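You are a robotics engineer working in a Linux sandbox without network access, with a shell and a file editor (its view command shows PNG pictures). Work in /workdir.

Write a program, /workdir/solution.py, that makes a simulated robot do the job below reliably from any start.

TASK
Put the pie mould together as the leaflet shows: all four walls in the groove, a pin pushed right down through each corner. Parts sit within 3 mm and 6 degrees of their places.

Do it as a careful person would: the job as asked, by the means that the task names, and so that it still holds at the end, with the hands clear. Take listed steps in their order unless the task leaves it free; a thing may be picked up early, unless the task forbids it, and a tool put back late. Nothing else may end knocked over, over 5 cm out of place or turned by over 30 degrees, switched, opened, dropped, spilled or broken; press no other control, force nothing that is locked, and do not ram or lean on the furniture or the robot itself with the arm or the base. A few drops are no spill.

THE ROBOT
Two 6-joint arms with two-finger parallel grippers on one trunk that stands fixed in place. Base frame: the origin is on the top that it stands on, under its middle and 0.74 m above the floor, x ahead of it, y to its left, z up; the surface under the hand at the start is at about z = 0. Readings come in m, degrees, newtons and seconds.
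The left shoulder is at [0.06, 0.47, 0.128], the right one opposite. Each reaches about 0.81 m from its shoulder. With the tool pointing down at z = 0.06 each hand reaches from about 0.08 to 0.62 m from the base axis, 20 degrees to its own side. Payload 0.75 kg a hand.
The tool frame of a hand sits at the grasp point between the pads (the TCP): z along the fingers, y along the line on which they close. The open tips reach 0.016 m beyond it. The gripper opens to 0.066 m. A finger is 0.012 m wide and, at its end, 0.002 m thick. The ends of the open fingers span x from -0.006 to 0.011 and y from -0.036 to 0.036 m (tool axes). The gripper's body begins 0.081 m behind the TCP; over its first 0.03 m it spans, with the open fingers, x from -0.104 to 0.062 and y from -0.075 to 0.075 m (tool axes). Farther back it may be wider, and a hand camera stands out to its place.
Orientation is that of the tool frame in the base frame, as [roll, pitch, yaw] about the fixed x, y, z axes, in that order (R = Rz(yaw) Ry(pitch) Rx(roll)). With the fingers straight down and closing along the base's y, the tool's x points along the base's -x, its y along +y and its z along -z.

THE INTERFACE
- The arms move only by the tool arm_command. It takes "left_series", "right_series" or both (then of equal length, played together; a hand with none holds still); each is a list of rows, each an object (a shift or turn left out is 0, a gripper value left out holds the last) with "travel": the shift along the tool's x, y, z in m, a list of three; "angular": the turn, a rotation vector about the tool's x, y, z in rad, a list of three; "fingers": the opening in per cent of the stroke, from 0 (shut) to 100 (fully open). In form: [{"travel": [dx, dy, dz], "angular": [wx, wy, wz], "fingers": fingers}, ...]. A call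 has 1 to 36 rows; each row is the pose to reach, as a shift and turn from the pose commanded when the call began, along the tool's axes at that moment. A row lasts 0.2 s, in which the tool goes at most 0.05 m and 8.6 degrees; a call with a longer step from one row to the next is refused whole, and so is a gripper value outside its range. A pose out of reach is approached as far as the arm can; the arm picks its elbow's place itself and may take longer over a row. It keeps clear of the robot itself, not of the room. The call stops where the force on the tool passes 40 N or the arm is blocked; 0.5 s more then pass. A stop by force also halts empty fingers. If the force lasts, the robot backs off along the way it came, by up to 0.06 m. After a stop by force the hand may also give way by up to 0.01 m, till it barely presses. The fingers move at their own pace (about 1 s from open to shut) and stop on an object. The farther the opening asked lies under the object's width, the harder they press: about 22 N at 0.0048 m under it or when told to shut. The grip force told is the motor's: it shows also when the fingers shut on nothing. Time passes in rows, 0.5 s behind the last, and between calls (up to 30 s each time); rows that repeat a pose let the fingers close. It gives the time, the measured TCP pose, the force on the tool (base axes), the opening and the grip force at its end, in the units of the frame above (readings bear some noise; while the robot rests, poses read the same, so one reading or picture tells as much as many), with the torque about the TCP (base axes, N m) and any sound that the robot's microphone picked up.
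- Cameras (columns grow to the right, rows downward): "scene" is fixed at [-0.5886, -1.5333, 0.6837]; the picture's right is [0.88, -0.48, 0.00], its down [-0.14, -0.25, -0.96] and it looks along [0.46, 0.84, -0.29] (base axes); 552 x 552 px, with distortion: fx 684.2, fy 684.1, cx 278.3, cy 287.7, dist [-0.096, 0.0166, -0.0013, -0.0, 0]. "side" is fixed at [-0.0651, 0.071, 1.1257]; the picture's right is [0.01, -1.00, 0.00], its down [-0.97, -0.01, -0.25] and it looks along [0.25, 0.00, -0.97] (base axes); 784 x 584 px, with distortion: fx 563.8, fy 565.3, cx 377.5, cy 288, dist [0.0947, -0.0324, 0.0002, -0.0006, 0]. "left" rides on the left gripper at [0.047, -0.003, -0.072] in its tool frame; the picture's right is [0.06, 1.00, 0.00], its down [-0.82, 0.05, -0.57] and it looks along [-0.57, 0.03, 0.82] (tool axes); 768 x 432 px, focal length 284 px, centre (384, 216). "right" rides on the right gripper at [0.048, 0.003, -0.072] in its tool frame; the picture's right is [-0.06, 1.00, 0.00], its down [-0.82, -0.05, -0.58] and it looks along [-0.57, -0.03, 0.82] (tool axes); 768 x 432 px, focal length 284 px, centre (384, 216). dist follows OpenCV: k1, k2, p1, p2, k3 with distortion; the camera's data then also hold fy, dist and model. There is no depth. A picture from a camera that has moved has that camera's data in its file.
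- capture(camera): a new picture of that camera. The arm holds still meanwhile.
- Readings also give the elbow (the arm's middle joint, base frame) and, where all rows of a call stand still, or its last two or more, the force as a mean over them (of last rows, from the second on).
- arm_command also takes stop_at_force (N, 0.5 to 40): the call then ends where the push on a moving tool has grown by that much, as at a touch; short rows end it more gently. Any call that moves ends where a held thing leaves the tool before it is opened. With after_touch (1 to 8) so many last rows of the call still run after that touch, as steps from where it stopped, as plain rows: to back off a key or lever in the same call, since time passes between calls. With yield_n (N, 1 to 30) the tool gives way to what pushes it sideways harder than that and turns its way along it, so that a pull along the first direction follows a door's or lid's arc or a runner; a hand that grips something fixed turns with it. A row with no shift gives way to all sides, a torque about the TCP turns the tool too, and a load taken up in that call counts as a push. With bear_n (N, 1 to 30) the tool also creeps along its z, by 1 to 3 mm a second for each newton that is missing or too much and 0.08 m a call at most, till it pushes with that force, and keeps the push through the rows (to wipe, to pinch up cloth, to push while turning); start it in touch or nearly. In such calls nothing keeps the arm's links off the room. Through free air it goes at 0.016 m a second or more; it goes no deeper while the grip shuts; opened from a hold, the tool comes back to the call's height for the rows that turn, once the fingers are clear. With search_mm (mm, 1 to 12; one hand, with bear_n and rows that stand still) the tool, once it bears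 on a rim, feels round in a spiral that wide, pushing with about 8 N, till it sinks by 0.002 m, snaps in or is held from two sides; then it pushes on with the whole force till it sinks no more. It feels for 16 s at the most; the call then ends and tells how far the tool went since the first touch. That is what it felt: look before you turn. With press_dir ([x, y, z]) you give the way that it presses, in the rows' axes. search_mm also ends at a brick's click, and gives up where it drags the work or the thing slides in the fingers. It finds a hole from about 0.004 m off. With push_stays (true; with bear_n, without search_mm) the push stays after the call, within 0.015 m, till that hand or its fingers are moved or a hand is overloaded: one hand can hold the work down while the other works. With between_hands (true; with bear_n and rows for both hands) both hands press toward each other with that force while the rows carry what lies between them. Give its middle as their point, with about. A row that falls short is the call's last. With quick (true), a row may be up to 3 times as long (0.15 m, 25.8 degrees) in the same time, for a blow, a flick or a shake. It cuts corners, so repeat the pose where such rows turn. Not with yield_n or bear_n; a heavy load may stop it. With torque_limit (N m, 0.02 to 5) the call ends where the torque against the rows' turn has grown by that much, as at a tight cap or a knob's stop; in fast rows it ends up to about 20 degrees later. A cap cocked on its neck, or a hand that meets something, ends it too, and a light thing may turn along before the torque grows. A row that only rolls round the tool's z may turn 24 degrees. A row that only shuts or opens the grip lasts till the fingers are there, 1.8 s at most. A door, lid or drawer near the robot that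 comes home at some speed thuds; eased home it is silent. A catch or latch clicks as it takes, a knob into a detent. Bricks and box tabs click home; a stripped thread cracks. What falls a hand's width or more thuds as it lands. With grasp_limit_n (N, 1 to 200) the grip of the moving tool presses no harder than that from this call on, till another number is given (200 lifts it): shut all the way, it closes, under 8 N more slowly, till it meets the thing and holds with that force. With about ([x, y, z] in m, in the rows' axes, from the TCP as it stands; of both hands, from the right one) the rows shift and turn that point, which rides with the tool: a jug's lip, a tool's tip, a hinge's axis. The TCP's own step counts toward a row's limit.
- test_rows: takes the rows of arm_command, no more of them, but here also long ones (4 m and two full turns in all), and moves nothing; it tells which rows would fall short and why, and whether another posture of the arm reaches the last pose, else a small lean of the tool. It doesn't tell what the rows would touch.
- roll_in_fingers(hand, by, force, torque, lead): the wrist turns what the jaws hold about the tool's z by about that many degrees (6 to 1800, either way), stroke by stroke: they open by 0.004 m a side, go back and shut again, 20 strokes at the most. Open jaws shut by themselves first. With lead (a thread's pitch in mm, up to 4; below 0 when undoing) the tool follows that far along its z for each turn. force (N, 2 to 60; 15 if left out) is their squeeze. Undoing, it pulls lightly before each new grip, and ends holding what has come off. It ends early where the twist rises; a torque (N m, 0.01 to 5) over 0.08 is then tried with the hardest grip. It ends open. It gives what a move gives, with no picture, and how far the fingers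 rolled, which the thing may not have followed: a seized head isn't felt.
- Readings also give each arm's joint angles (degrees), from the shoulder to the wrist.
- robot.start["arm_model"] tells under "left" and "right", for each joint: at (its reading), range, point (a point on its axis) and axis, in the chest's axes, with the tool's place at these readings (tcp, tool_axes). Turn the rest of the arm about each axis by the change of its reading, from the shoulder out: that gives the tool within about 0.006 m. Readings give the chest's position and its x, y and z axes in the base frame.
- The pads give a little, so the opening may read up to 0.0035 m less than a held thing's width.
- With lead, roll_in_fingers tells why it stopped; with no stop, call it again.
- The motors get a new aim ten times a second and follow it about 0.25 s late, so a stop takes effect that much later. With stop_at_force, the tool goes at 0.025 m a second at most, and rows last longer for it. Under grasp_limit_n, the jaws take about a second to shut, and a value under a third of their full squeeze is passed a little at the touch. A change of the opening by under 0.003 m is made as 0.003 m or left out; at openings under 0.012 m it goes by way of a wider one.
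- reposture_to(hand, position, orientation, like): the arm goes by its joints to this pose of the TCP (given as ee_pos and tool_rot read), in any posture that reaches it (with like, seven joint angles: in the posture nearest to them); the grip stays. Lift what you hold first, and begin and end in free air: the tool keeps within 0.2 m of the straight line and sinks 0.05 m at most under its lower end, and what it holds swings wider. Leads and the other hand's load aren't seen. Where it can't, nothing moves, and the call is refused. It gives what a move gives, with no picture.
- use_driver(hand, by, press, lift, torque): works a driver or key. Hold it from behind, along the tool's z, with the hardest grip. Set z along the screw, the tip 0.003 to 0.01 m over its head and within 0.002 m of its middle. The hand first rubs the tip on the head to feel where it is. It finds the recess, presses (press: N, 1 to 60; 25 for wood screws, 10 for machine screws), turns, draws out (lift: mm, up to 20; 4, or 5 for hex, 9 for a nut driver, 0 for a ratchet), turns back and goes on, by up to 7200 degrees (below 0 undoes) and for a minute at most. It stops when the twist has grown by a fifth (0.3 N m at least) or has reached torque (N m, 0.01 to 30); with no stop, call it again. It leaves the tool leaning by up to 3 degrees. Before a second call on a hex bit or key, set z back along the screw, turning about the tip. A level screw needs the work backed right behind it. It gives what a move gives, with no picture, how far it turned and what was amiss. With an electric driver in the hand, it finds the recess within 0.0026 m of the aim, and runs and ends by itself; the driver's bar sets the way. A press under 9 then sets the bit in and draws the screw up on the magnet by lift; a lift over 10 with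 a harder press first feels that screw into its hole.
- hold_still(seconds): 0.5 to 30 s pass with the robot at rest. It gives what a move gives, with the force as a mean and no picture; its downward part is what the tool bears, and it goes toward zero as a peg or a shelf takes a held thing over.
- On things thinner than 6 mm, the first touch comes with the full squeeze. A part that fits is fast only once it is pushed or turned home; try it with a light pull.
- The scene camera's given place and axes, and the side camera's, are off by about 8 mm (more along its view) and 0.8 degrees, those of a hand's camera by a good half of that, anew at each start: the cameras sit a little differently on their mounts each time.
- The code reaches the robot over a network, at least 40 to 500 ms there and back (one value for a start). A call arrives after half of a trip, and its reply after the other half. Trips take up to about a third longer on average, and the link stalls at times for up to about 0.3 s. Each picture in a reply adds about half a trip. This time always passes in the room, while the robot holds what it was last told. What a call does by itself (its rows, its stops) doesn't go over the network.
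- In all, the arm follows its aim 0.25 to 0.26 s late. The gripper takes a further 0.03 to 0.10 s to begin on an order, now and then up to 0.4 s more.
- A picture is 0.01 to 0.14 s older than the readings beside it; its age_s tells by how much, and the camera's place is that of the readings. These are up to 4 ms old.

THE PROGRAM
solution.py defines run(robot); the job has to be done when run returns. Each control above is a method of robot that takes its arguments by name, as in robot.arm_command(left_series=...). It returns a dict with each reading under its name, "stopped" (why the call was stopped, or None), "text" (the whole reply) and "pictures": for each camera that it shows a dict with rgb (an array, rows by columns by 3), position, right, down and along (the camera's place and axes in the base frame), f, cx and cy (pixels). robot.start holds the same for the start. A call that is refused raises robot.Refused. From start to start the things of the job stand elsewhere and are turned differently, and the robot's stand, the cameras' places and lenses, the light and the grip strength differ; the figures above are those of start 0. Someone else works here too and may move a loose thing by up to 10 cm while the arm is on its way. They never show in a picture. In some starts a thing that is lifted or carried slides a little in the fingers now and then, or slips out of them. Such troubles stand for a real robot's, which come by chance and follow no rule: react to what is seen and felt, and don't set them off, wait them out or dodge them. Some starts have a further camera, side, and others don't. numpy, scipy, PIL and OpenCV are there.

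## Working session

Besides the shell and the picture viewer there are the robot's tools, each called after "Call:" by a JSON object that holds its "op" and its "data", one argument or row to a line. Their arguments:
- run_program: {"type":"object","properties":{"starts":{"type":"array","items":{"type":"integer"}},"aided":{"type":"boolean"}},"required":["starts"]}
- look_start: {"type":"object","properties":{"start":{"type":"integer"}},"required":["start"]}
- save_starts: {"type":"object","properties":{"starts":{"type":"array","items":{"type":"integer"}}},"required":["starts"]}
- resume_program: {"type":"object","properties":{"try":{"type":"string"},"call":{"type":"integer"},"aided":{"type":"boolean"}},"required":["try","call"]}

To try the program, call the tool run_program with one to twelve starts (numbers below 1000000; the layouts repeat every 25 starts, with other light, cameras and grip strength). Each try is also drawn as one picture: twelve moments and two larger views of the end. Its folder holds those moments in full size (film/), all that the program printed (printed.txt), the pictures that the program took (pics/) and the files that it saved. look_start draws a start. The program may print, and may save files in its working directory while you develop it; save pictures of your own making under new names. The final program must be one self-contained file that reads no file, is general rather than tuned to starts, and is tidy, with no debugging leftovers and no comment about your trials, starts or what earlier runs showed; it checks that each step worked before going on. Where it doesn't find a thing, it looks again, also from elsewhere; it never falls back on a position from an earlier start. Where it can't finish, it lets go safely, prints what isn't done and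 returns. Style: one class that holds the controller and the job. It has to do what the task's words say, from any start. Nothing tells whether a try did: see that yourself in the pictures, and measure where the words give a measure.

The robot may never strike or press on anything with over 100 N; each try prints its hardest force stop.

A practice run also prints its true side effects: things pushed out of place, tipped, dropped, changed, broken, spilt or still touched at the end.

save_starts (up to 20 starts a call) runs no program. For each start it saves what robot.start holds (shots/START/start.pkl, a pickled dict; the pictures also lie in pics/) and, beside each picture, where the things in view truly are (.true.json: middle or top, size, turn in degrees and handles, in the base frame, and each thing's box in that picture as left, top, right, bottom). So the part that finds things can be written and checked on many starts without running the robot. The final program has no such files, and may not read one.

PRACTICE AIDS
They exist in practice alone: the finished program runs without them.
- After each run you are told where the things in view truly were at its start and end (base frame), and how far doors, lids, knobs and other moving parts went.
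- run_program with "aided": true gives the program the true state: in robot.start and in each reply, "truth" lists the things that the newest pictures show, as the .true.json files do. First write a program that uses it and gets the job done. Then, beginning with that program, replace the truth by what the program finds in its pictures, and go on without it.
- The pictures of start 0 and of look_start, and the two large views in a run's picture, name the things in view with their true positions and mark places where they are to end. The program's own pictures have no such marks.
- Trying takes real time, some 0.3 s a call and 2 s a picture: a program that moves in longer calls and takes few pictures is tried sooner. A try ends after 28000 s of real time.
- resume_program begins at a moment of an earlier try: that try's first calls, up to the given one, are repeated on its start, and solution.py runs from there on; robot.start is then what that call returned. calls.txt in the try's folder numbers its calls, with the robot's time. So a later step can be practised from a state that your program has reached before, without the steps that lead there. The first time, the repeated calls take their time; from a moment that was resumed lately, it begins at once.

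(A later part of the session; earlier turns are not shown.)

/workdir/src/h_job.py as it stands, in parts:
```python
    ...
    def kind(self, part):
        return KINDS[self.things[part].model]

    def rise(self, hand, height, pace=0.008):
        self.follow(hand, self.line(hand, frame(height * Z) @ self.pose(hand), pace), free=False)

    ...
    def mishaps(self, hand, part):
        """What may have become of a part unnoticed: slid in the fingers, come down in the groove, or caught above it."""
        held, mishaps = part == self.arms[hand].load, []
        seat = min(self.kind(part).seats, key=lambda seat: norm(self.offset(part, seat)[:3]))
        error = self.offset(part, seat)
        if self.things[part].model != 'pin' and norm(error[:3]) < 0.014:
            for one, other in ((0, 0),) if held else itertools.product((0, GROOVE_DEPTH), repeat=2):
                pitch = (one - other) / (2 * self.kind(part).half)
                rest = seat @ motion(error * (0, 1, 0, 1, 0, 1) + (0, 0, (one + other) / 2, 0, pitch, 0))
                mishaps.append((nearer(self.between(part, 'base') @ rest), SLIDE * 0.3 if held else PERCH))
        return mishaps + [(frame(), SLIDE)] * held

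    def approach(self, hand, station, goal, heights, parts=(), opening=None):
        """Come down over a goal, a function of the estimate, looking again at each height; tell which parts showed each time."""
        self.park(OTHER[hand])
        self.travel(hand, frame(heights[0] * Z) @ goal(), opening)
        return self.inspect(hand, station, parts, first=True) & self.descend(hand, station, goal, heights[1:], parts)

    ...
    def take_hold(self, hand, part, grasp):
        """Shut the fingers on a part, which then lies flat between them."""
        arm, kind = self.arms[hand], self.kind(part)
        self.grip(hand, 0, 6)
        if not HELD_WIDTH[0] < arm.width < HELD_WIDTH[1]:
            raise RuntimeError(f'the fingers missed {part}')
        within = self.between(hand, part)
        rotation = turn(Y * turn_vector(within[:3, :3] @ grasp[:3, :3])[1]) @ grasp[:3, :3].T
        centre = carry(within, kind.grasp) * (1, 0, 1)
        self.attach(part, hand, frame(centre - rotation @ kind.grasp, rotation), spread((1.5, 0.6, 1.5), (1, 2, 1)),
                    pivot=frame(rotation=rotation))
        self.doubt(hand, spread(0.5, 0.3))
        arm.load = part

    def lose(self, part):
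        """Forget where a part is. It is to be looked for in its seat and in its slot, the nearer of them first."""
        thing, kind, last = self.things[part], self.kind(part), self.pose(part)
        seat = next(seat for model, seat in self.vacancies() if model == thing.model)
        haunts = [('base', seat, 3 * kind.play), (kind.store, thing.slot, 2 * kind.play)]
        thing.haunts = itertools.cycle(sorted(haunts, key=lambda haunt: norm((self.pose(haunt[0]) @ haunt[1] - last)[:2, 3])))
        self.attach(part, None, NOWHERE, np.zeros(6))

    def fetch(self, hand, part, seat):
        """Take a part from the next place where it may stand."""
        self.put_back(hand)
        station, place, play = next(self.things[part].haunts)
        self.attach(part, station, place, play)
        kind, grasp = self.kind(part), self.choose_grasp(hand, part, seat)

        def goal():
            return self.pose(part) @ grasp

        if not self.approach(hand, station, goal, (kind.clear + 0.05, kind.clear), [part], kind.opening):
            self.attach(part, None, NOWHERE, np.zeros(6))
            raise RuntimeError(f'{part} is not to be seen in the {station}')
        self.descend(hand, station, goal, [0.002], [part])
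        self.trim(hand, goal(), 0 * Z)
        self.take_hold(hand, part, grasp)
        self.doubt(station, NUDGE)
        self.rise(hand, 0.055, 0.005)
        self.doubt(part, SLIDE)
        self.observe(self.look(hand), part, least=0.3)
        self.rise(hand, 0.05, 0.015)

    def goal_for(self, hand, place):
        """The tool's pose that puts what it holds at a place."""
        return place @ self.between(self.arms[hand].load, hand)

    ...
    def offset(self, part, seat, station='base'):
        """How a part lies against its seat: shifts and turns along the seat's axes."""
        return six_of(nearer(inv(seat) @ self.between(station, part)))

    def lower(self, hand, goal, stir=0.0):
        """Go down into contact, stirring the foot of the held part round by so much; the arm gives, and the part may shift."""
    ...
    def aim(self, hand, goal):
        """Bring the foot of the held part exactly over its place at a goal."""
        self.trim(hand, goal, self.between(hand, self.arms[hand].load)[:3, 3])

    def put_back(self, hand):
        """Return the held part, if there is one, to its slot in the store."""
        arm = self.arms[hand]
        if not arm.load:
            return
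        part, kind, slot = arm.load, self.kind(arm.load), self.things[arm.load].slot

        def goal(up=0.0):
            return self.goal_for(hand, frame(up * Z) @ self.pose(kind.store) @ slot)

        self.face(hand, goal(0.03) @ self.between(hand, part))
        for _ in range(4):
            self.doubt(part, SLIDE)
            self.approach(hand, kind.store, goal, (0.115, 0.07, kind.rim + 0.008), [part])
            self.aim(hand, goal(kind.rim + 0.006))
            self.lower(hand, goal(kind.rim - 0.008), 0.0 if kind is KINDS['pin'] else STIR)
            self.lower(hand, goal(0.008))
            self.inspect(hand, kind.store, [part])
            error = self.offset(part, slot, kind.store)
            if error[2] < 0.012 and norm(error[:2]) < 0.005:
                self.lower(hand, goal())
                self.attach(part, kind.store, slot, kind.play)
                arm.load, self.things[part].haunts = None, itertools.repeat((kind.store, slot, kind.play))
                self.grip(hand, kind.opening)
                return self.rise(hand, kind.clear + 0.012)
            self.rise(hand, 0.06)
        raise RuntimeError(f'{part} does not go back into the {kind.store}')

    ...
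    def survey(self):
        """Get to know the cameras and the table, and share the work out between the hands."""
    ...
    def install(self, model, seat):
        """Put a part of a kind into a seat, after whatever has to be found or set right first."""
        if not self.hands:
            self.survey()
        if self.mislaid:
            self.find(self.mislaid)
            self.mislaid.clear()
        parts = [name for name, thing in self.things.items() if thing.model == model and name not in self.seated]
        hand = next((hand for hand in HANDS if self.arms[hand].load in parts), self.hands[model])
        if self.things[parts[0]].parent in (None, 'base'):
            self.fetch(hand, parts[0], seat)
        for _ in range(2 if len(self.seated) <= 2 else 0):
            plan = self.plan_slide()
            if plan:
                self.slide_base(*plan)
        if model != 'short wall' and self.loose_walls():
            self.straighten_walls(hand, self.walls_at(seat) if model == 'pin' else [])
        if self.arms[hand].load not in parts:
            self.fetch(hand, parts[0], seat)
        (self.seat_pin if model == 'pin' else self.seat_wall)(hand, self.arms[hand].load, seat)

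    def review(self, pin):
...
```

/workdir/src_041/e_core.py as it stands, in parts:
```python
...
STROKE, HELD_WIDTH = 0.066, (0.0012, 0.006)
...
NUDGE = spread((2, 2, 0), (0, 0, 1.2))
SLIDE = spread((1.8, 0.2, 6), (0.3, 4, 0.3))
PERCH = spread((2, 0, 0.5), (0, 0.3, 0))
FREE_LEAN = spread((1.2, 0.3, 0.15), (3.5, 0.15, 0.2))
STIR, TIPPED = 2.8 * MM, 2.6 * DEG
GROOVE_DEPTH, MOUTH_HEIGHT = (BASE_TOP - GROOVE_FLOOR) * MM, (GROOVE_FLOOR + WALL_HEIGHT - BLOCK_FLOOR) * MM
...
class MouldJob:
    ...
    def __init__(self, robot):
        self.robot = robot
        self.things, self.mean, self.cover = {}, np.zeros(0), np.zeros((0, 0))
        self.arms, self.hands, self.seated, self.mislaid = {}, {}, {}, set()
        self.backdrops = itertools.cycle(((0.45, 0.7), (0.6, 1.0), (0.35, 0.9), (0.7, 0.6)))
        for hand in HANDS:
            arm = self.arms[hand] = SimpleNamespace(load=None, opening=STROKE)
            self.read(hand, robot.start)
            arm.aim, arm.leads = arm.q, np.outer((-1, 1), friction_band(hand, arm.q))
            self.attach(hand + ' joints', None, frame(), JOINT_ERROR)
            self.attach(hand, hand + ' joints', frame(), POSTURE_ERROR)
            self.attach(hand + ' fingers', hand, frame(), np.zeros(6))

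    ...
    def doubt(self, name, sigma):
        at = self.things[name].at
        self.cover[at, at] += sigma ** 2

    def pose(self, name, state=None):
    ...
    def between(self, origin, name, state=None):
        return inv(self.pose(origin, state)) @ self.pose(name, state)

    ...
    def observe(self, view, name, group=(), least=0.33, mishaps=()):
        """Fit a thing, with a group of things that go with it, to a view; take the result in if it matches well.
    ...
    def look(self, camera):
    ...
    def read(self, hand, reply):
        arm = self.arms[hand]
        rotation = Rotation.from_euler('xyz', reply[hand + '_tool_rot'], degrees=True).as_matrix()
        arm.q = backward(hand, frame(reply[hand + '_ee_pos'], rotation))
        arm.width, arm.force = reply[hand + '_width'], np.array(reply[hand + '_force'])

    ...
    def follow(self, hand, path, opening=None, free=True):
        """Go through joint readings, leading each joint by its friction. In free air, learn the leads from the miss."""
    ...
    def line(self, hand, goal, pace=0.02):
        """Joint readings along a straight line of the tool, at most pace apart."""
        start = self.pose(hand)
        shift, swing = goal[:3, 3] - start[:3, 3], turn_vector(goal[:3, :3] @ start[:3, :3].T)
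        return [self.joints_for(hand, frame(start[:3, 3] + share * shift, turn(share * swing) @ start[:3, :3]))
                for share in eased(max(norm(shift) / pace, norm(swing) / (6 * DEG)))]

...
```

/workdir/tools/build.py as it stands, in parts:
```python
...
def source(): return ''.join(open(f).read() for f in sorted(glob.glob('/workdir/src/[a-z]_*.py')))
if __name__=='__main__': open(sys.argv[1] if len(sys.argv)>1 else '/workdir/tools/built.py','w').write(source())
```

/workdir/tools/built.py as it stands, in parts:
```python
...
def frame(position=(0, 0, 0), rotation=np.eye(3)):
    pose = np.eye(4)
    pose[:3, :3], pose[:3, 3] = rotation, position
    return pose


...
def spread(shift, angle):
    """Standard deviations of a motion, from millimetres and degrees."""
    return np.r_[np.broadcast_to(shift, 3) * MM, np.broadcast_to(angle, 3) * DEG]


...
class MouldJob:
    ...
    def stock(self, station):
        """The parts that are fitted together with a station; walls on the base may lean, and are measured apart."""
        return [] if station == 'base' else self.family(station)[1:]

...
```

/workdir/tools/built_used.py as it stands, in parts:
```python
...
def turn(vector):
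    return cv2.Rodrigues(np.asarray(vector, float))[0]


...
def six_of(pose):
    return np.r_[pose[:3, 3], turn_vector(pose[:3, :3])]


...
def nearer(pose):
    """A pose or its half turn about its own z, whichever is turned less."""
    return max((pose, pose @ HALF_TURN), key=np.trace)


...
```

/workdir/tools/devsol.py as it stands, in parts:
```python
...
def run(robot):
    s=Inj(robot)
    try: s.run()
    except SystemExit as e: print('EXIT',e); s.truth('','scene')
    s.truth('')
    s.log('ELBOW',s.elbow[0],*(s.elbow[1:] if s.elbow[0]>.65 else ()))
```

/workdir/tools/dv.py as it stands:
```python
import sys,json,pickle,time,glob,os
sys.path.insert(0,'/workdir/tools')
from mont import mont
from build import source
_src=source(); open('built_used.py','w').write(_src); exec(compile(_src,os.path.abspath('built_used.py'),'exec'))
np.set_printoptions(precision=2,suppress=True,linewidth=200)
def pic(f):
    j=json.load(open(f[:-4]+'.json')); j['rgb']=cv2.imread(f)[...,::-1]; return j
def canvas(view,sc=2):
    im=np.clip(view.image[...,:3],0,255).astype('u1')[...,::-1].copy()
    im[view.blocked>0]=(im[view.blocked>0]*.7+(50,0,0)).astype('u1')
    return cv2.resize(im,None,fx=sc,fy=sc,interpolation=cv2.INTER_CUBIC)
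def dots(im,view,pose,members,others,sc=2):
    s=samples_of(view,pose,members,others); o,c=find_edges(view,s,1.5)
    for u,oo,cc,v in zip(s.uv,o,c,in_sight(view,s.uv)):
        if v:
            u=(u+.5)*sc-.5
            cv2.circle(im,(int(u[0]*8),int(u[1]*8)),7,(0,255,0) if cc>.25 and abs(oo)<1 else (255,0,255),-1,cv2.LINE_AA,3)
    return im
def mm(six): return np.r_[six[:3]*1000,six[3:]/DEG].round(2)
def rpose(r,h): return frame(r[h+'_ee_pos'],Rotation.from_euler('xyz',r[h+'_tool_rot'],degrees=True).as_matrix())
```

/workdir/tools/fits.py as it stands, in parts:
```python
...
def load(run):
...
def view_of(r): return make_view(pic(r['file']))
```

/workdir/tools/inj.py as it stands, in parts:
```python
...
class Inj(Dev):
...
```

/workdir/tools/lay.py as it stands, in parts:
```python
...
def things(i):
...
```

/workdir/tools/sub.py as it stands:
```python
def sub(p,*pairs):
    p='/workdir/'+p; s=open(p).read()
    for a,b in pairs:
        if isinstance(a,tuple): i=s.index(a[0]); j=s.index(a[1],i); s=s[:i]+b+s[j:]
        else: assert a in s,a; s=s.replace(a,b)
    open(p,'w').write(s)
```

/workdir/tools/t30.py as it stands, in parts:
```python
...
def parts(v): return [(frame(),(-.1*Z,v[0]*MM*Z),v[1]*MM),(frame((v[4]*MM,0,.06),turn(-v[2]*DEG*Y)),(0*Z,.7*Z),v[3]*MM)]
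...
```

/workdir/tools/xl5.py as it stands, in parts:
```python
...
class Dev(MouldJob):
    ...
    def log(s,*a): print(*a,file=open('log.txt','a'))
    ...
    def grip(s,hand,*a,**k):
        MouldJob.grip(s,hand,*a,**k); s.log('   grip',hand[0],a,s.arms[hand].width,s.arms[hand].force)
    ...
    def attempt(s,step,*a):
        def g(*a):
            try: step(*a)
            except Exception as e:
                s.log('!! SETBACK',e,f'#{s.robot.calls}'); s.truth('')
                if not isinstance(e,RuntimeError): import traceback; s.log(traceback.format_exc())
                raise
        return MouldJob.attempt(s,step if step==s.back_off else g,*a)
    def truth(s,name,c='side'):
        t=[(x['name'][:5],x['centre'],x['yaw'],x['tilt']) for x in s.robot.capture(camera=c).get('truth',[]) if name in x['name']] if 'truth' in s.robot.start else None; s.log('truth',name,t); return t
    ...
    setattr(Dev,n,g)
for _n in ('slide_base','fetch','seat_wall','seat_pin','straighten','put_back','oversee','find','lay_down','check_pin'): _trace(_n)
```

```bash
cd /workdir/tools; cat sub.py; cat fits.py; cat > /tmp/e1.py <<'EOF'
import sys; sys.path.insert(0,'/workdir/tools')
from sub import sub
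sub('src/e_core.py',
("PERCH = spread((2, 0, 0.5), (0, 0.3, 0))\n","PERCH = spread((2, 0, 0.5), (0, 0.3, 0))\nLENGTHWISE = spread((15, 0, 0), 0)\n"),
("SimpleNamespace(load=None, opening=STROKE)","SimpleNamespace(load=None, opening=STROKE, tries=0)"))
sub('src/h_job.py',
('''        """What may have become of a part unnoticed: slid in the fingers, come down in the groove, or caught above it."""
        held, mishaps = part == self.arms[hand].load, []
''','''        """What may have become of a part unnoticed: slid in the fingers or its slot, come down in the groove, or caught above it."""
        held, mishaps = part == self.arms[hand].load, []
'''),
('''                mishaps.append((nearer(self.between(part, 'base') @ rest), SLIDE * 0.3 if held else PERCH))
''','''                mishaps.append((nearer(self.between(part, 'base') @ rest), SLIDE * 0.3 if held else PERCH))
        elif self.things[part].model == 'long wall':
            mishaps.append((frame(), LENGTHWISE))
'''),
("        arm.load = part\n","        arm.load, arm.tries = part, 0\n"),
('''        self.doubt(station, NUDGE)
        self.rise(hand, 0.055, 0.005)
        self.doubt(part, SLIDE)
        self.observe(self.look(hand), part, least=0.3)
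        self.rise(hand, 0.05, 0.015)
''','''        self.draw(hand, part, station, place)
        self.rise(hand, 0.083)

    def draw(self, hand, part, station, place):
        """Stand the held part upright and begin to draw it out. If it binds and lifts the station, set that down and let go."""
        foot = self.pose(station) @ place @ frame(self.offset(part, place, station)[:3])
        for up in (0.002, 0.022):
            self.follow(hand, self.line(hand, self.goal_for(hand, frame(up * Z) @ foot), 0.004), free=False)
        self.doubt(station, NUDGE)
        self.doubt(part, SLIDE * 0.3)
        view = self.look(hand)
        result = self.observe(view, station, self.stock(station), 0.25)
        if not result.good and result.seen > 20:
            self.rise(hand, -0.022, 0.003)
            self.arms[hand].load = None
            self.lose(part)
            raise RuntimeError(f'the {station} does not stay where it is when {part} is drawn')
        self.observe(view, part, least=0.3)
'''),
('''        if self.arms[hand].load not in parts:
            self.fetch(hand, parts[0], seat)
        (self.seat_pin if model == 'pin' else self.seat_wall)(hand, self.arms[hand].load, seat)
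''','''        arm = self.arms[hand]
        if arm.load not in parts or arm.tries == 2:
            arm.tries = 0
            self.fetch(hand, parts[0], seat)
        arm.tries += 1
        (self.seat_pin if model == 'pin' else self.seat_wall)(hand, arm.load, seat)
'''))
EOF
cd /workdir; python /tmp/e1.py; python tools/build.py; python -c "import ast;ast.parse(open('/workdir/tools/built.py').read())"
```

```text
def sub(p,*pairs):
    p='/workdir/'+p; s=open(p).read()
    for a,b in pairs:
        if isinstance(a,tuple): i=s.index(a[0]); j=s.index(a[1],i); s=s[:i]+b+s[j:]
        else: assert a in s,a; s=s.replace(a,b)
    open(p,'w').write(s)
from dv import *
def load(run):
    recs=[]; f=open(f'/workdir/runs/{run}/fits.pkl','rb')
    while True:
        try: recs.append(pickle.load(f))
        except EOFError: break
    pics={}
    for j in glob.glob(f'/workdir/runs/{run}/pics/*.json'):
        if 'true' in j: continue
        d=json.load(open(j)); pics[j[:-5]+'.png']=np.array(d['position'])
    for r in recs:
        r['run']=run; r['file']=min((k for k in pics if r['cam'].split()[0] in k.split('/')[-1]),key=lambda k:norm(pics[k]-r['at']))
    return recs
def view_of(r): return make_view(pic(r['file']))
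```

```bash
cd /workdir/tools; cat > t_len.py <<'EOF'
from fits import *
from multiprocessing import Pool
def job(run):
    out=[]
    for r in load(run):
        if not r['name'].startswith('long') or r['parent']=='base' or r['cam'].startswith('side'): continue
        if run.endswith('116') and r['n']>60: continue
        v=view_of(r); a=fit(v,r['pose'],r['members'],r['others'],r['cover']); b=fit(v,r['pose'],r['members'],r['others'],r['cover']+np.diag(LENGTHWISE**2))
        dx=six_of(inv(a.pose)@b.pose)[0]*1000
        out.append((run,r['n'],r['step'],r['parent'],round(a.match,2),round(b.match,2),round(b.score-a.score,1),round(dx,1)))
    return out
if __name__=='__main__':
    runs=[os.path.basename(d) for p in ('042','040') for d in sorted(glob.glob(f'/workdir/runs/{p}*'))]
    with Pool(2) as p: R=sum(p.map(job,runs),[])
    print(len(R))
    for x in R:
        if x[6]>2 and abs(x[7])>1.5 or x[0].endswith('116') and x[1]>39: print(*x)
EOF
export OMP_NUM_THREADS=1 OPENBLAS_NUM_THREADS=1; time python t_len.py
```

```text
512
042_start116 30 seat_wall right 0.53 0.58 5.5 2.7
042_start116 40 fetch right 0.63 0.63 0.0 -0.1
042_start116 41 fetch wide rack 0.52 0.78 28.6 -16.9
042_start116 42 fetch wide rack 0.47 0.69 25.2 -15.9
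042_start116 43 fetch wide rack 0.49 0.53 2.9 -8.7
042_start116 44 fetch right 0.55 0.67 -1.5 21.6
042_start116 46 seat_wall right 0.58 0.73 -2.3 -23.5
042_start116 47 seat_wall right 0.59 0.63 2.3 10.3
042_start116 48 seat_wall right 0.55 0.63 5.4 10.1
042_start116 49 seat_wall right 0.51 0.56 3.9 10.1
042_start116 50 seat_wall right 0.56 0.68 0.4 -19.3
042_start116 54 seat_wall right 0.46 0.47 -0.5 -6.3
042_start116 55 seat_wall right 0.46 0.51 1.7 9.5
042_start116 56 seat_wall right 0.46 0.5 2.4 7.5
042_start116 57 seat_wall right 0.36 0.42 3.9 9.2
042_start116 58 seat_wall right 0.52 0.52 1.1 11.0
042_start116 59 seat_wall right 0.51 0.52 1.6 10.1
042_start116 60 seat_wall right 0.43 0.47 3.3 9.0
042_start120 47 seat_wall left 0.43 0.46 2.1 1.8
040_start105 34 fetch wide rack 0.56 0.76 24.4 -11.5
040_start105 35 fetch wide rack 0.5 0.68 20.8 -11.3
040_start105 36 fetch wide rack 0.55 0.64 10.0 -9.4
040_start105 45 seat_wall right 0.6 0.68 8.2 -6.1
040_start105 46 seat_wall right 0.63 0.67 3.5 -2.0
040_start105 56 seat_wall right 0.43 0.44 2.1 -1.6
040_start98 32 fetch left 0.54 0.65 5.3 -20.3
real	2m12.818s
user	3m39.774s
sys	0m9.652s
```

```bash
cd /workdir; cat > /tmp/e2.py <<'EOF'
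import sys; sys.path.insert(0,'/workdir/tools')
from sub import sub
sub('src/h_job.py',("        elif self.things[part].model == 'long wall':\n","        elif self.things[part].model == 'long wall' and not held:\n"))
sub('tools/xl5.py',("'lay_down','check_pin')","'lay_down','check_pin','draw','review')"))
EOF
python /tmp/e2.py
cat > tools/x10.py <<'EOF'
from inj import *
class X10(Inj):
    crooked=False
    def draw(s,hand,part,station,place):
        if s.crooked:   # pull along a 9 degree slant to make the pin bind, then let the real check act
            old=s.goal_for
            slant=frame(rotation=turn(Y*s.crooked*DEG))
            s.goal_for=lambda h,p: old(h,p@slant)
            try: Inj.draw(s,hand,part,station,place)
            finally: del s.goal_for; s.log('CROOKED',s.crooked,s.arms[hand].force); s.truth('pin')
        else: Inj.draw(s,hand,part,station,place)
    def lean(s,hand,part,ang):
        k=s.kind(part); slot=s.things[part].slot
        def goal(up=0.): return s.goal_for(hand,frame(up*Z)@s.pose(k.store)@slot)
        s.approach(hand,k.store,goal,(0.115,0.07,k.rim+0.008),[part]); s.aim(hand,goal(k.rim+.006)); s.lower(hand,goal(k.rim-.008)); s.lower(hand,goal())
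        s.lower(hand,s.goal_for(hand,s.pose(k.store)@slot@frame(rotation=turn(np.array(ang)*DEG))))
        s.arms[hand].load=None; s.grip(hand,.02); s.rise(hand,.05); s.lose(part); s.log('LEANED',ang); s.truth('pin')
    def run(s):
        s.survey(); h=s.hands['pin']; seat=KINDS['pin'].seats[0]
        for part in ('pin 1','pin 4'):
            s.attempt(s.fetch,h,part,seat)
            for ang in ((0,7,0),(0,-7,0),(5,5,0)):
                if not s.arms[h].load: break
                s.attempt(s.lean,h,part,ang)
                s.attempt(s.fetch,h,part,seat); s.log('AFTER'); s.truth('pin')
            for c in (9,-9):
                s.attempt(s.put_back,h); s.crooked=c; s.attempt(s.fetch,h,part,seat); s.crooked=False; s.log('AFTER'); s.truth('pin')
                if not s.arms[h].load: s.attempt(s.fetch,h,part,seat); s.log('AFTER2'); s.truth('pin')
            s.attempt(s.put_back,h)
def run(robot): X10(robot).run()
EOF
printf "import sys; sys.path.insert(0,'/workdir/tools')\nfrom x10 import *\n" > solution.py; echo '{}' > tools/inject.json
```

```text
(no output)
```

Call:
{"op": "run_program", "data": {
  "starts": [112,115],
  "aided": true
}}

```text
start 112: the program ran to its end; ended at 343 s after 207 calls; force stops 0; side effects: none; picture: runs/043_start112/film.png
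truly, at the start (base frame, m): mould base middle [0.24, 0.035, 0.007], turned 118.0 degrees; short mould wall middle [0.139, 0.231, 0.052], turned 92.0 degrees; long mould wall middle [0.064, -0.212, 0.052], turned 93.0 degrees; short mould wall middle [0.079, 0.229, 0.052], turned 92.0 degrees; long mould wall middle [0.004, -0.215, 0.052], turned 93.0 degrees; corner pin middle [0.254, 0.253, 0.058], turned 95.0 degrees; corner pin middle [0.253, 0.298, 0.058], turned 95.0 degrees; corner pin middle [0.249, 0.343, 0.058], turned 95.0 degrees; corner pin middle [0.245, 0.391, 0.058], turned 95.0 degrees; pin block middle [0.249, 0.322, 0.018], turned 95.0 degrees; narrow rack middle [0.109, 0.23, 0.015], turned 92.0 degrees; wide rack middle [0.034, -0.214, 0.015], turned 93.0 degrees
truly, at the end (base frame, m): mould base middle [0.24, 0.035, 0.007], turned 118.0 degrees; short mould wall middle [0.139, 0.231, 0.052], turned 92.0 degrees; long mould wall middle [0.064, -0.212, 0.052], turned 93.0 degrees; short mould wall middle [0.079, 0.229, 0.052], turned 92.0 degrees; long mould wall middle [0.004, -0.215, 0.052], turned 93.0 degrees; corner pin middle [0.257, 0.249, 0.058], turned 99.0 degrees; corner pin middle [0.257, 0.29, 0.058], turned 91.0 degrees; corner pin middle [0.253, 0.334, 0.058], turned 98.0 degrees; corner pin middle [0.246, 0.383, 0.058], turned 96.0 degrees; pin block middle [0.253, 0.314, 0.018], turned 96.0 degrees; narrow rack middle [0.109, 0.23, 0.015], turned 92.0 degrees
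Setback: pin 1 has slipped out of the fingers.
Setback: the pin block does not stay where it is when pin 1 is drawn.
Setback: pin 1 is not to be seen in the pin block.
Setback: the pin block is not where it was.

start 115: the program ran to its end; ended at 212 s after 156 calls; force stops 0; side effects: none; picture: runs/043_start115/film.png
truly, at the start (base frame, m): mould base middle [0.151, 0.003, 0.007], turned -100.0 degrees; short mould wall middle [0.153, -0.262, 0.052], turned -60.0 degrees; long mould wall middle [0.085, 0.24, 0.052], turned -65.0 degrees; short mould wall middle [0.204, -0.232, 0.052], turned -60.0 degrees; long mould wall middle [0.139, 0.265, 0.052], turned -65.0 degrees; corner pin middle [0.005, -0.178, 0.058], turned -78.0 degrees; corner pin middle [0.012, -0.223, 0.058], turned -78.0 degrees; corner pin middle [0.021, -0.267, 0.058], turned -78.0 degrees; corner pin middle [0.031, -0.314, 0.058], turned -78.0 degrees; leaflet middle [0.368, -0.029, 0.133], turned -89.0 degrees; narrow rack middle [0.179, -0.247, 0.015], turned -60.0 degrees; wide rack middle [0.112, 0.253, 0.015], turned -65.0 degrees; pin block middle [0.018, -0.246, 0.018], turned -78.0 degrees
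truly, at the end (base frame, m): mould base middle [0.151, 0.003, 0.007], turned -100.0 degrees; short mould wall middle [0.153, -0.262, 0.052], turned -60.0 degrees; long mould wall middle [0.085, 0.24, 0.052], turned -65.0 degrees; short mould wall middle [0.204, -0.232, 0.052], turned -60.0 degrees; long mould wall middle [0.139, 0.265, 0.052], turned -65.0 degrees; corner pin middle [-0.003, -0.159, 0.037], turned 120.0 degrees; corner pin middle [0.013, -0.225, 0.058], turned -78.0 degrees; corner pin middle [0.022, -0.269, 0.058], turned -78.0 degrees; corner pin middle [0.031, -0.316, 0.058], turned -78.0 degrees; pin block middle [0.019, -0.248, 0.018], turned -78.0 degrees; narrow rack middle [0.179, -0.247, 0.015], turned -60.0 degrees; leaflet middle [0.368, -0.029, 0.133], turned -89.0 degrees; wide rack middle [0.112, 0.253, 0.015], turned -65.0 degrees
Setback: the fingers missed pin 1.
Setback: the fingers missed pin 1.
Setback: the fingers missed pin 1.
Setback: the fingers missed pin 1.
Setback: the fingers missed pin 1.
Setback: pin 4 is not to be seen in the pin block.
Setback: pin 4 is not to be seen in the base.
Setback: pin 4 is not to be seen in the pin block.
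Setback: pin 4 is not to be seen in the base.
Setback: pin 4 is not to be seen in the pin block.
```

```bash
cd /workdir; for s in 112 115; do echo == $s; awk '/>> fetch/{f=1} f' runs/043_start$s/log.txt | grep -vE '^    f |search|trim|^>> draw' | sed -E "s/\('(mould|short|long |narro|wide |leafl)', \[[^]]*\], [-0-9.]+, [0-9]+\),? ?//g" | cut -c1-290 | head -95; done
```

```text
== 112
>> fetch left pin 1 #12
  o6 l pin block m 0.61 n 82 |x| 0.7 d [-1.  -1.5  2.7 -0.1 -0.1  0.3] 
  o6 l pin 1 m 0.43 n 57 |x| 0.8 d [-0.2  0.3 -0.1 -1.1 -1.1  0.5] 
  o7 l pin block m 0.58 n 78 |x| 0.5 d [ 0.9 -0.3 -0.1  0.2 -0.  -0.1] 
  o7 l pin 1 m 0.39 n 63 |x| 0.7 d [-0.1  0.1 -0.  -0.2 -0.1  0.4] 
  o8 l pin block m 0.56 n 66 |x| 0.6 d [ 0.6 -0.4 -0.1  0.1 -0.1  0.1] 
  o8 l pin 1 m 0.29 n 75 |x| 0.8 d [ 0.  -0.3 -0.1 -0.3  0.1  0.2] BAD
   grip l (0, 6) 0.0029 [-1.3 -1.   6.2]
  o9 l pin block m 0.61 n 74 |x| 1.3 d [ 1.6 -1.7  0.1 -0.1 -0.2  1.1] 
  o9 l pin 1 m 0.48 n 44 |x| 0.5 d [-1.5  0.3 -0.6  0.2  0.8  0.1] 
  o10 l pin block m 0.64 n 86 |x| 0.5 d [-1.1 -0.1  0.3  0.   0.1 -0.2] 
  o10 l pin 1 m 0.43 n 62 |x| 0.7 d [ 1.1  0.  -0.1  0.  -0.6  0. ] 
  o11 l pin block m 0.61 n 82 |x| 0.3 d [ 0.6  0.   0.1  0.1 -0.   0.1] 
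  o11 l pin 1 m 0.46 n 62 |x| 0.6 d [-0.1 -0.  -0.   0.   0.1 -0. ] 
  o12 l pin block m 0.62 n 85 |x| 0.3 d [ 0.5 -0.1  0.1  0.  -0.1  0. ] 
  o12 l pin 1 m 0.36 n 63 |x| 0.3 d [-0.  -0.  -0.1 -0.  -0.  -0. ] 
   grip l (0.02,) 0.0199 [ 0.1 -1.4  0.3]
LEANED (0, 7, 0)
truth pin [('corne', [0.255, 0.263, 0.058], 96.0, 4), ('corne', [0.254, 0.304, 0.058], 96.0, 3), ('corne', [0.25, 0.349, 0.058], 96.0, 3), ('corne', [0.245, 0.397, 0.058], 96.0, 3), ('pin b', [0.25, 0.328, 0.018], 96.0, 0)]
>> fetch left pin 1 #43
  o13 l pin block m 0.58 n 87 |x| 0.9 d [ 3.3  0.1  0.5  0.  -0.5 -0.2] 
  o13 l pin 1 m 0.43 n 54 |x| 1.1 d [ 0.3  1.  -0.  -1.6  3.7 -0.1] 
  o14 l pin block m 0.58 n 86 |x| 1.0 d [ 2.   0.2 -0.1  0.  -0.1  0.1] 
  o14 l pin 1 m 0.36 n 61 |x| 0.8 d [-0.2 -0.5 -0.1 -0.2  0.2  0.1] 
  o15 l pin block m 0.53 n 72 |x| 0.9 d [ 0.8  0.2  0.5 -0.   0.1  0. ] 
  o15 l pin 1 m 0.29 n 75 |x| 1.1 d [ 0.  -0.6 -0.  -0.4 -0.1  0.4] BAD
   grip l (0, 6) 0.0029 [ 0.7 -0.6  2.2]
  o16 l pin block m 0.58 n 74 |x| 0.6 d [-1.3  0.6 -0.4  0.1  0.1 -0.1] 
  o16 l pin 1 m 0.45 n 45 |x| 0.5 d [-1.8  0.1 -0.4  0.   0.9  0. ] 
AFTER
truth pin [('corne', [0.256, 0.26, 0.161], 96.0, 0), ('corne', [0.254, 0.303, 0.058], 96.0, 3), ('corne', [0.25, 0.348, 0.058], 96.0, 3), ('corne', [0.245, 0.396, 0.058], 96.0, 3), ('pin b', [0.25, 0.327, 0.018], 96.0, 0)]
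  o17 l pin block m 0.60 n 85 |x| 0.3 d [-0.9 -0.3  0.1 -0.   0.1 -0.1] 
  o17 l pin 1 m 0.39 n 60 |x| 0.6 d [-0.2 -0.  -0.2 -0.   0.1 -0. ] 
  o18 l pin block m 0.60 n 82 |x| 0.3 d [ 0.5 -0.1  0.3  0.  -0.1  0. ] 
  o18 l pin 1 m 0.39 n 60 |x| 0.4 d [-0.   0.  -0.1  0.   0.  -0. ] 
  o19 l pin block m 0.58 n 80 |x| 0.3 d [ 0.5 -0.   0.2  0.  -0.   0. ] 
  o19 l pin 1 m 0.41 n 60 |x| 0.5 d [-0.1 -0.  -0.  -0.   0.  -0. ] 
   grip l (0.02,) 0.0199 [-1.5  1.7 -0.4]
LEANED (0, -7, 0)
truth pin [('corne', [0.259, 0.255, 0.058], 97.0, 4), ('corne', [0.255, 0.3, 0.058], 96.0, 3), ('corne', [0.25, 0.345, 0.058], 96.0, 4), ('corne', [0.246, 0.393, 0.058], 96.0, 3), ('pin b', [0.251, 0.324, 0.018], 96.0, 0)]
>> fetch left pin 1 #69
  o20 l pin block m 0.58 n 86 |x| 1.0 d [-3.3 -0.1  0.   0.   0.4  0.1] 
  o20 l pin 1 m 0.40 n 58 |x| 0.8 d [-0.6 -0.3  0.   0.4 -2.5  3.2] 
  o21 l pin block m 0.57 n 84 |x| 0.3 d [-0.1  0.1  0.3  0.1 -0.  -0.1] 
  o21 l pin 1 m 0.36 n 63 |x| 0.3 d [ 0.  -0.1 -0.  -0.1 -0.  -0.3] 
  o22 l pin block m 0.55 n 70 |x| 0.2 d [ 0.3  0.  -0.   0.1 -0.   0. ] 
  o22 l pin 1 m 0.31 n 73 |x| 0.4 d [-0.1 -0.2 -0.  -0.2  0.1  0.2] 
   grip l (0, 6) 0.0029 [ 1.1 -0.8  0.1]
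  o23 l pin block m 0.59 n 74 |x| 1.2 d [ 1.4  1.9 -0.2  0.2 -0.2 -0.9] 
  o23 l pin 1 m 0.43 n 44 |x| 0.6 d [-0.7 -0.2 -1.1 -0.1  0.5  0.1] 
!! SETBACK pin 1 has slipped out of the fingers #85
truth  [('corne', [0.254, 0.257, 0.058], 97.0, 3), ('corne', [0.253, 0.302, 0.058], 95.0, 3), ('corne', [0.249, 0.347, 0.058], 95.0, 4), ('corne', [0.245, 0.396, 0.058], 95.0, 4), ('pin b', [0.249, 0.326, 0.018], 95.0, 0), ]
   grip l (0.02,) 0.02 [0.2 0.3 0.6]
AFTER
truth pin [('corne', [0.254, 0.257, 0.058], 97.0, 3), ('corne', [0.253, 0.302, 0.058], 95.0, 3), ('corne', [0.249, 0.347, 0.058], 95.0, 4), ('corne', [0.245, 0.396, 0.058], 95.0, 4), ('pin b', [0.249, 0.326, 0.018], 95.0, 0)]
>> fetch left pin 1 #90
  o24 l pin block m 0.59 n 86 |x| 0.2 d [ 0.1 -0.2  0.2  0.  -0.  -0.2] 
  o24 l pin 1 m 0.39 n 57 |x| 0.6 d [-0.5  0.1 -0.  -1.7 -1.3  1.5] 
  o25 l pin block m 0.59 n 80 |x| 0.5 d [ 0.4 -0.1  0.6 -0.  -0.1  0. ] 
  o25 l pin 1 m 0.39 n 63 |x| 0.3 d [-0.2  0.1 -0.   0.1  0.2  0.3] 
  o26 l pin block m 0.56 n 70 |x| 0.8 d [ 1.1  0.2 -0.2  0.  -0.  -0. ] 
  o26 l pin 1 m 0.32 n 73 |x| 0.8 d [ 0.1 -0.2 -0.1 -0.2  0.   0.4] 
   grip l (0, 6) 0.0029 [ 1.6 -0.4  4.8]
  o27 l pin block m 0.58 n 84 |x| 2.2 d [ 6.1  0.3  0.2 -0.  -0.5 -0.5] 
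  o27 l pin 1 m 0.48 n 47 |x| 0.6 d [-0.3 -0.8 -0.9 -0.5  0.2  0. ] 
CROOKED 9 [-0.6 -1.1 -1.5]
truth pin [('corne', [0.253, 0.269, 0.079], 95.0, 4), ('corne', [0.252, 0.309, 0.058], 94.0, 4), ('corne', [0.249, 0.354, 0.058], 94.0, 5), ('corne', [0.246, 0.403, 0.058], 94.0, 4), ('pin b', [0.249, 0.333, 0.018], 94.0, 0)]
AFTER
truth pin [('corne', [0.253, 0.269, 0.162], 95.0, 4), ('corne', [0.252, 0.309, 0.058], 94.0, 4), ('corne', [0.249, 0.354, 0.058], 94.0, 5), ('corne', [0.246, 0.403, 0.058], 94.0, 4), ('pin b', [0.249, 0.333, 0.018], 94.0, 0)]
>> put_back left #103
  o28 l pin block m 0.62 n 83 |x| 0.4 d [ 0.2 -0.4  0.4 -0.  -0.  -0.4] 
  o28 l pin 1 m 0.44 n 68 |x| 1.3 d [ 7.5  0.7  0.9  0.4 -4.5 -0. ] 
  o29 l pin block m 0.61 n 74 |x| 0.5 d [ 1.   0.1 -0.1  0.  -0.1  0.2] 
  o29 l pin 1 m 0.40 n 69 |x| 0.2 d [-0.1  0.  -0.1  0.  -0.  -0. ] 
  o30 l pin block m 0.61 n 74 |x| 0.5 d [ 0.8  0.2  0.2  0.  -0.  -0. ] 
  o30 l pin 1 m 0.43 n 69 |x| 0.2 d [-0.1 -0.  -0.2 -0.  -0.1  0. ] 
  o31 l pin block m 0.60 n 70 |x| 0.5 d [ 1.  -0.1 -0.   0.  -0.1  0.1] 
  o31 l pin 1 m 0.47 n 48 |x| 0.3 d [-0.9  0.1 -0.1  0.   0.4  0.1] 
   grip l (0.025,) 0.0249 [-0.7  1.3  0.8]
>> fetch left pin 1 #116
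  o32 l pin block m 0.61 n 84 |x| 0.4 d [-1.2 -0.4 -0.2 -0.   0.2 -0.3] 
  o32 l pin 1 m 0.40 n 57 |x| 1.1 d [-0.3 -0.1 -0.   0.5 -2.   1.3] 
  o33 l pin block m 0.60 n 76 |x| 0.5 d [ 0.9 -0.3  0.4  0.  -0.1  0. ] 
  o33 l pin 1 m 0.39 n 62 |x| 0.4 d [-0.  -0.1 -0.  -0.1 -0.1  0.4] 
  o34 l pin block m 0.57 n 66 |x| 0.6 d [ 1.   0.2 -0.1  0.1 -0.   0.1] 
  o34 l pin 1 m 0.33 n 72 |x| 0.7 d [-0.  -0.2 -0.  -0.3  0.1  0.3] 
   grip l (0, 6) 0.0029 [0.3 0.3 0.7]
  o35 l pin block m 0.23 n 76 |x| 1.4 d [-0.8 -3.3  0.3 -0.3 -0.  -1.1] BAD
CROOKED -9 [-0.6  0.1 11.3]
truth pin [('corne', [0.254, 0.249, 0.058], 94.0, 3), ('corne', [0.254, 0.29, 0.058], 87.0, 4), ('corne', [0.252, 0.335, 0.058], 94.0, 4), ('corne', [0.251, 0.383, 0.058], 91.0, 4), ('pin b', [0.251, 0.315, 0.018], 92.0, 0)]
!! SETBACK the pin block does not stay where it is when pin 1 is drawn #132
truth  [('corne', [0.254, 0.249, 0.058], 94.0, 3), ('corne', [0.254, 0.29, 0.058], 87.0, 4), ('corne', [0.252, 0.335, 0.058], 94.0, 4), ('corne', [0.251, 0.383, 0.058], 91.0, 4), ('pin b', [0.251, 0.315, 0.018], 92.0, 0), ]
   grip l (0.02,) 0.0199 [ 0.1 -0.2  1.4]
AFTER
truth pin [('corne', [0.254, 0.249, 0.058], 94.0, 3), ('corne', [0.254, 0.29, 0.058], 87.0, 4), ('corne', [0.252, 0.335, 0.058], 94.0, 4), ('corne', [0.251, 0.383, 0.058], 91.0, 4), ('pin b', [0.251, 0.315, 0.018], 92.0, 0)]
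== 115
>> fetch right pin 1 #12
HALT #14 None ['right hand out of reach, approached as far as the arm can: row 20 (row 20: joint 6 at its end (1 is at the shoulder); short by 0.003 m and 2.0 degrees)']
  o6 r pin block m 0.71 n 35 |x| 1.2 d [ 5.9  0.3  1.  -0.  -0.7 -0.3] 
  o6 r pin 1 m 0.44 n 64 |x| 0.5 d [-0.2  0.3 -0.1 -0.3 -0.3 -1.6] 
HALT #16 None ['right hand out of reach, approached as far as the arm can: row 2 (row 2: joint 6 at its end (1 is at the shoulder); short by 0.008 m and 1.0 degrees)']
  o7 r pin block m 0.75 n 32 |x| 0.2 d [0.1 0.2 0.1 0.1 0.  0. ] 
  o7 r pin 1 m 0.39 n 58 |x| 0.3 d [-0.1  0.  -0.1  0.   0.1  0.2] 
HALT #18 None ['right hand out of reach, approached as far as the arm can: row 2 (row 2: joint 6 at its end (1 is at the shoulder); short by 0.007 m and 1.0 degrees)']
  o8 r pin block m 0.77 n 34 |x| 0.3 d [-0.  -0.3  0.1  0.   0.   0. ] 
  o8 r pin 1 m 0.42 n 68 |x| 1.1 d [-0.2  0.1  0.1  0.  -0.2 -0.2] 
HALT #20 None ['right hand out of reach, approached as far as the arm can: row 1 (row 1: joint 6 at its end (1 is at the shoulder); short by 0.006 m and 3.0 degrees)']
HALT #21 None ['right hand out of reach, approached as far as the arm can: row 1 (row 1: joint 6 at its end (1 is at the shoulder); short by 0.006 m and 3.0 degrees)']
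HALT #22 None ['right hand out of reach, approached as far as the arm can: row 1 (row 1: joint 6 at its end (1 is at the shoulder); short by 0.006 m and 2.0 degrees)']
HALT #23 None ['right hand out of reach, approached as far as the arm can: row 1 (row 1: joint 6 at its end (1 is at the shoulder); short by 0.006 m and 2.0 degrees)']
HALT #24 None ['right hand out of reach, approached as far as the arm can: row 1 (row 1: joint 6 at its end (1 is at the shoulder); short by 0.005 m and 2.0 degrees)']
HALT #25 None ['right hand out of reach, approached as far as the arm can: row 1 (row 1: joint 6 at its end (1 is at the shoulder); short by 0.005 m and 1.0 degrees)']
HALT #26 None ['right hand out of reach, approached as far as the arm can: row 1 (row 1: joint 6 at its end (1 is at the shoulder); short by 0.004 m and 1.0 degrees)']
HALT #27 None ['right hand out of reach, approached as far as the arm can: row 2 (row 2: joint 6 at its end (1 is at the shoulder); short by 0.006 m and 1.0 degrees)']
   grip r (0, 6) 0.0 [-0.2  0.3 -0.5]
!! SETBACK the fingers missed pin 1 #30
truth  [('corne', [0.005, -0.178, 0.058], -78.0, 2), ('corne', [0.012, -0.223, 0.058], -78.0, 2), ('corne', [0.021, -0.267, 0.058], -78.0, 2), ('corne', [0.031, -0.314, 0.058], -78.0, 2), ('pin b', [0.018, -0.246, 0.018], -78.0, 0), ]
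   grip r (0.02,) 0.02 [0.4 0.2 0.6]
>> fetch right pin 1 #32
HALT #33 None ['right hand out of reach, approached as far as the arm can: row 2 (row 2: joint 6 at its end (1 is at the shoulder); short by 0.007 m and 3.0 degrees)']
  o9 r pin block m 0.76 n 44 |x| 0.4 d [ 1.1 -0.2  0.2  0.1 -0.2 -0.1] 
  o9 r pin 1 m 0.39 n 67 |x| 0.5 d [-0.1  0.1 -0.  -0.5 -0.3 -2.2] 
HALT #35 None ['right hand out of reach, approached as far as the arm can: row 1 (row 1: joint 6 at its end (1 is at the shoulder); short by 0.005 m and 1.0 degrees)']
  o10 r pin block m 0.75 n 46 |x| 0.2 d [ 0.2  0.1  0.1  0.1 -0.1  0. ] 
  o10 r pin 1 m 0.38 n 68 |x| 0.7 d [-0.1  0.1 -0.   0.1 -0.1  0.1] 
HALT #37 None ['right hand out of reach, approached as far as the arm can: row 1 (row 1: joint 6 at its end (1 is at the shoulder); short by 0.005 m and 1.0 degrees)']
  o11 r pin block m 0.77 n 46 |x| 0.2 d [-0.1 -0.3  0.1  0.  -0.1 -0. ] 
  o11 r pin 1 m 0.44 n 60 |x| 0.6 d [-0.2  0.1 -0.1 -0.   0.1 -0.1] 
   grip r (0, 6) 0.0 [-0.7  1.   1.6]
!! SETBACK the fingers missed pin 1 #42
truth  [('corne', [0.005, -0.178, 0.058], -78.0, 2), ('corne', [0.012, -0.223, 0.058], -78.0, 2), ('corne', [0.021, -0.267, 0.058], -78.0, 2), ('corne', [0.031, -0.314, 0.058], -78.0, 2), ('pin b', [0.018, -0.246, 0.018], -78.0, 0), ]
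   grip r (0.02,) 0.02 [0.9 0.3 1.2]
AFTER
truth pin [('corne', [0.005, -0.178, 0.058], -78.0, 2), ('corne', [0.012, -0.223, 0.058], -78.0, 2), ('corne', [0.021, -0.267, 0.058], -78.0, 2), ('corne', [0.031, -0.314, 0.058], -78.0, 2), ('pin b', [0.018, -0.246, 0.018], -78.0, 0)]
>> fetch right pin 1 #45
HALT #46 None ['right hand out of reach, approached as far as the arm can: row 1 (row 1: joint 6 at its end (1 is at the shoulder); short by 0.004 m and 2.0 degrees)']
  o12 r pin block m 0.76 n 45 |x| 0.4 d [ 0.8  0.2  0.2  0.1 -0.1 -0.1] 
  o12 r pin 1 m 0.40 n 62 |x| 0.9 d [-0.1  0.5 -0.  -0.4 -0.3 -3.5] 
HALT #48 None ['right hand out of reach, approached as far as the arm can: row 1 (row 1: joint 6 at its end (1 is at the shoulder); short by 0.007 m and 2.0 degrees)']
  o13 r pin block m 0.75 n 46 |x| 0.3 d [-0.1 -0.3  0.1  0.  -0.   0. ] 
  o13 r pin 1 m 0.42 n 71 |x| 0.5 d [-0.2 -0.1 -0.1  0.   0.2  0.2] 
HALT #50 None ['right hand out of reach, approached as far as the arm can: row 1 (row 1: joint 6 at its end (1 is at the shoulder); short by 0.006 m and 1.0 degrees)']
  o14 r pin block m 0.76 n 48 |x| 0.2 d [ 0.1  0.   0.2  0.1 -0.1 -0. ] 
  o14 r pin 1 m 0.36 n 75 |x| 0.6 d [-0.1  0.1 -0.1 -0.   0.2 -0.2] 
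HALT #52 None ['right hand out of reach, approached as far as the arm can: row 2 (row 2: joint 6 at its end (1 is at the shoulder); short by 0.003 m and 1.0 degrees)']
   grip r (0, 6) 0.0 [ 0.4 -0.6 -0.6]
!! SETBACK the fingers missed pin 1 #55
truth  [('corne', [0.005, -0.178, 0.058], -78.0, 2), ('corne', [0.012, -0.223, 0.058], -78.0, 2), ('corne', [0.021, -0.267, 0.058], -78.0, 2), ('corne', [0.031, -0.314, 0.058], -78.0, 2), ('pin b', [0.018, -0.246, 0.018], -78.0, 0), ]
   grip r (0.02,) 0.02 [1.5 0.3 0.9]
AFTER2
truth pin [('corne', [0.005, -0.178, 0.058], -78.0, 2), ('corne', [0.012, -0.223, 0.058], -78.0, 2), ('corne', [0.021, -0.267, 0.058], -78.0, 2), ('corne', [0.031, -0.314, 0.058], -78.0, 2), ('pin b', [0.018, -0.246, 0.018], -78.0, 0)]
>> fetch right pin 1 #58
HALT #59 None ['right hand out of reach, approached as far as the arm can: row 2 (row 2: joint 6 at its end (1 is at the shoulder); short by 0.01 m and 3.0 degrees)']
  o15 r pin block m 0.77 n 48 |x| 0.2 d [ 0.2  0.3  0.2  0.1 -0.1 -0. ] 
  o15 r pin 1 m 0.51 n 73 |x| 0.7 d [-0.1  0.3 -0.  -1.  -0.7 -1.2] 
HALT #61 None ['right hand out of reach, approached as far as the arm can: row 1 (row 1: joint 6 at its end (1 is at the shoulder); short by 0.005 m and 2.0 degrees)']
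  o16 r pin block m 0.76 n 48 |x| 0.1 d [ 0.1 -0.   0.1  0.  -0.  -0. ] 
  o16 r pin 1 m 0.45 n 66 |x| 0.2 d [-0.1  0.  -0.   0.  -0.   0.1] 
HALT #63 None ['right hand out of reach, approached as far as the arm can: row 1 (row 1: joint 6 at its end (1 is at the shoulder); short by 0.005 m and 1.0 degrees)']
  o17 r pin block m 0.77 n 50 |x| 0.2 d [ 0.2  0.  -0.   0.  -0.  -0. ] 
  o17 r pin 1 m 0.46 n 73 |x| 0.4 d [-0.   0.  -0.1  0.   0.1 -0.1] 
   grip r (0, 6) 0.0 [ 0.  -0.5 -0.4]
!! SETBACK the fingers missed pin 1 #68
truth  [('corne', [0.005, -0.178, 0.058], -78.0, 2), ('corne', [0.012, -0.223, 0.058], -78.0, 2), ('corne', [0.021, -0.267, 0.058], -78.0, 2), ('corne', [0.031, -0.314, 0.058], -78.0, 2), ('pin b', [0.018, -0.246, 0.018], -78.0, 0), ]
   grip r (0.02,) 0.02 [-1.1  0.7  0.9]
AFTER
truth pin [('corne', [0.005, -0.178, 0.058], -78.0, 2), ('corne', [0.012, -0.223, 0.058], -78.0, 2), ('corne', [0.021, -0.267, 0.058], -78.0, 2), ('corne', [0.031, -0.314, 0.058], -78.0, 2), ('pin b', [0.018, -0.246, 0.018], -78.0, 0)]
>> fetch right pin 1 #71
HALT #72 None ['right hand out of reach, approached as far as the arm can: row 2 (row 2: joint 6 at its end (1 is at the shoulder); short by 0.004 m and 1.0 degrees)']
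  o18 r pin block m 0.74 n 44 |x| 0.2 d [-0.1  0.4  0.1  0.1 -0.1  0. ] 
  o18 r pin 1 m 0.39 n 61 |x| 0.5 d [-0.1  0.3 -0.  -0.7 -0.1  0.5] 
HALT #74 None ['right hand out of reach, approached as far as the arm can: row 1 (row 1: joint 6 at its end (1 is at the shoulder); short by 0.006 m and 1.0 degrees)']
  o19 r pin block m 0.77 n 46 |x| 0.3 d [ 0.4  0.   0.1  0.  -0.1 -0.1] 
  o19 r pin 1 m 0.43 n 62 |x| 0.6 d [-0.2  0.1 -0.1  0.  -0.  -0.4] 
HALT #76 None ['right hand out of reach, approached as far as the arm can: row 2 (row 2: joint 6 at its end (1 is at the shoulder); short by 0.007 m and 1.0 degrees)']
  o20 r pin block m 0.75 n 46 |x| 0.5 d [ 0.  -0.6  0.1  0.  -0.   0.1] 
  o20 r pin 1 m 0.42 n 66 |x| 0.4 d [-0.1  0.  -0.  -0.  -0.  -0. ] 
   grip r (0, 6) 0.0 [0.8 0.7 0.2]
!! SETBACK the fingers missed pin 1 #80
truth  [('corne', [0.005, -0.178, 0.058], -78.0, 2), ('corne', [0.012, -0.223, 0.058], -78.0, 2), ('corne', [0.021, -0.267, 0.058], -78.0, 2), ('corne', [0.031, -0.314, 0.058], -78.0, 2), ('pin b', [0.018, -0.246, 0.018], -78.0, 0), ]
   grip r (0.02,) 0.02 [-0.2  0.5  0. ]
AFTER2
truth pin [('corne', [0.005, -0.178, 0.058], -78.0, 2), ('corne', [0.012, -0.223, 0.058], -78.0, 2), ('corne', [0.021, -0.267, 0.058], -78.0, 2), ('corne', [0.031, -0.314, 0.058], -78.0, 2), ('pin b', [0.018, -0.246, 0.018], -78.0, 0)]
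>> fetch right pin 4 #85
  o21 r pin block m 0.69 n 48 |x| 0.9 d [-1.  -4.6 -0.2 -0.6  0.3 -0.2] 
  o21 r pin 4 m 0.51 n 70 |x| 0.9 d [ 0.3 -0.3 -0.1  1.4  1.  -0.9] 
  o22 r pin block m 0.76 n 56 |x| 0.3 d [-0.3 -0.4 -0.1 -0.   0.1  0.1] 
  o22 r pin 4 m 0.51 n 77 |x| 0.6 d [ 0.3 -0.1 -0.2 -0.1 -0.3 -0.2] 
  o23 r pin block m 0.76 n 61 |x| 0.2 d [ 0.2 -0.2  0.2 -0.1  0.1 -0. ] 
  o23 r pin 4 m 0.50 n 74 |x| 0.6 d [ 0.2  0.  -0.1  0.1 -0.1 -0.4] 
   grip r (0, 6) 0.0028 [-0.6  0.3  1.3]
```

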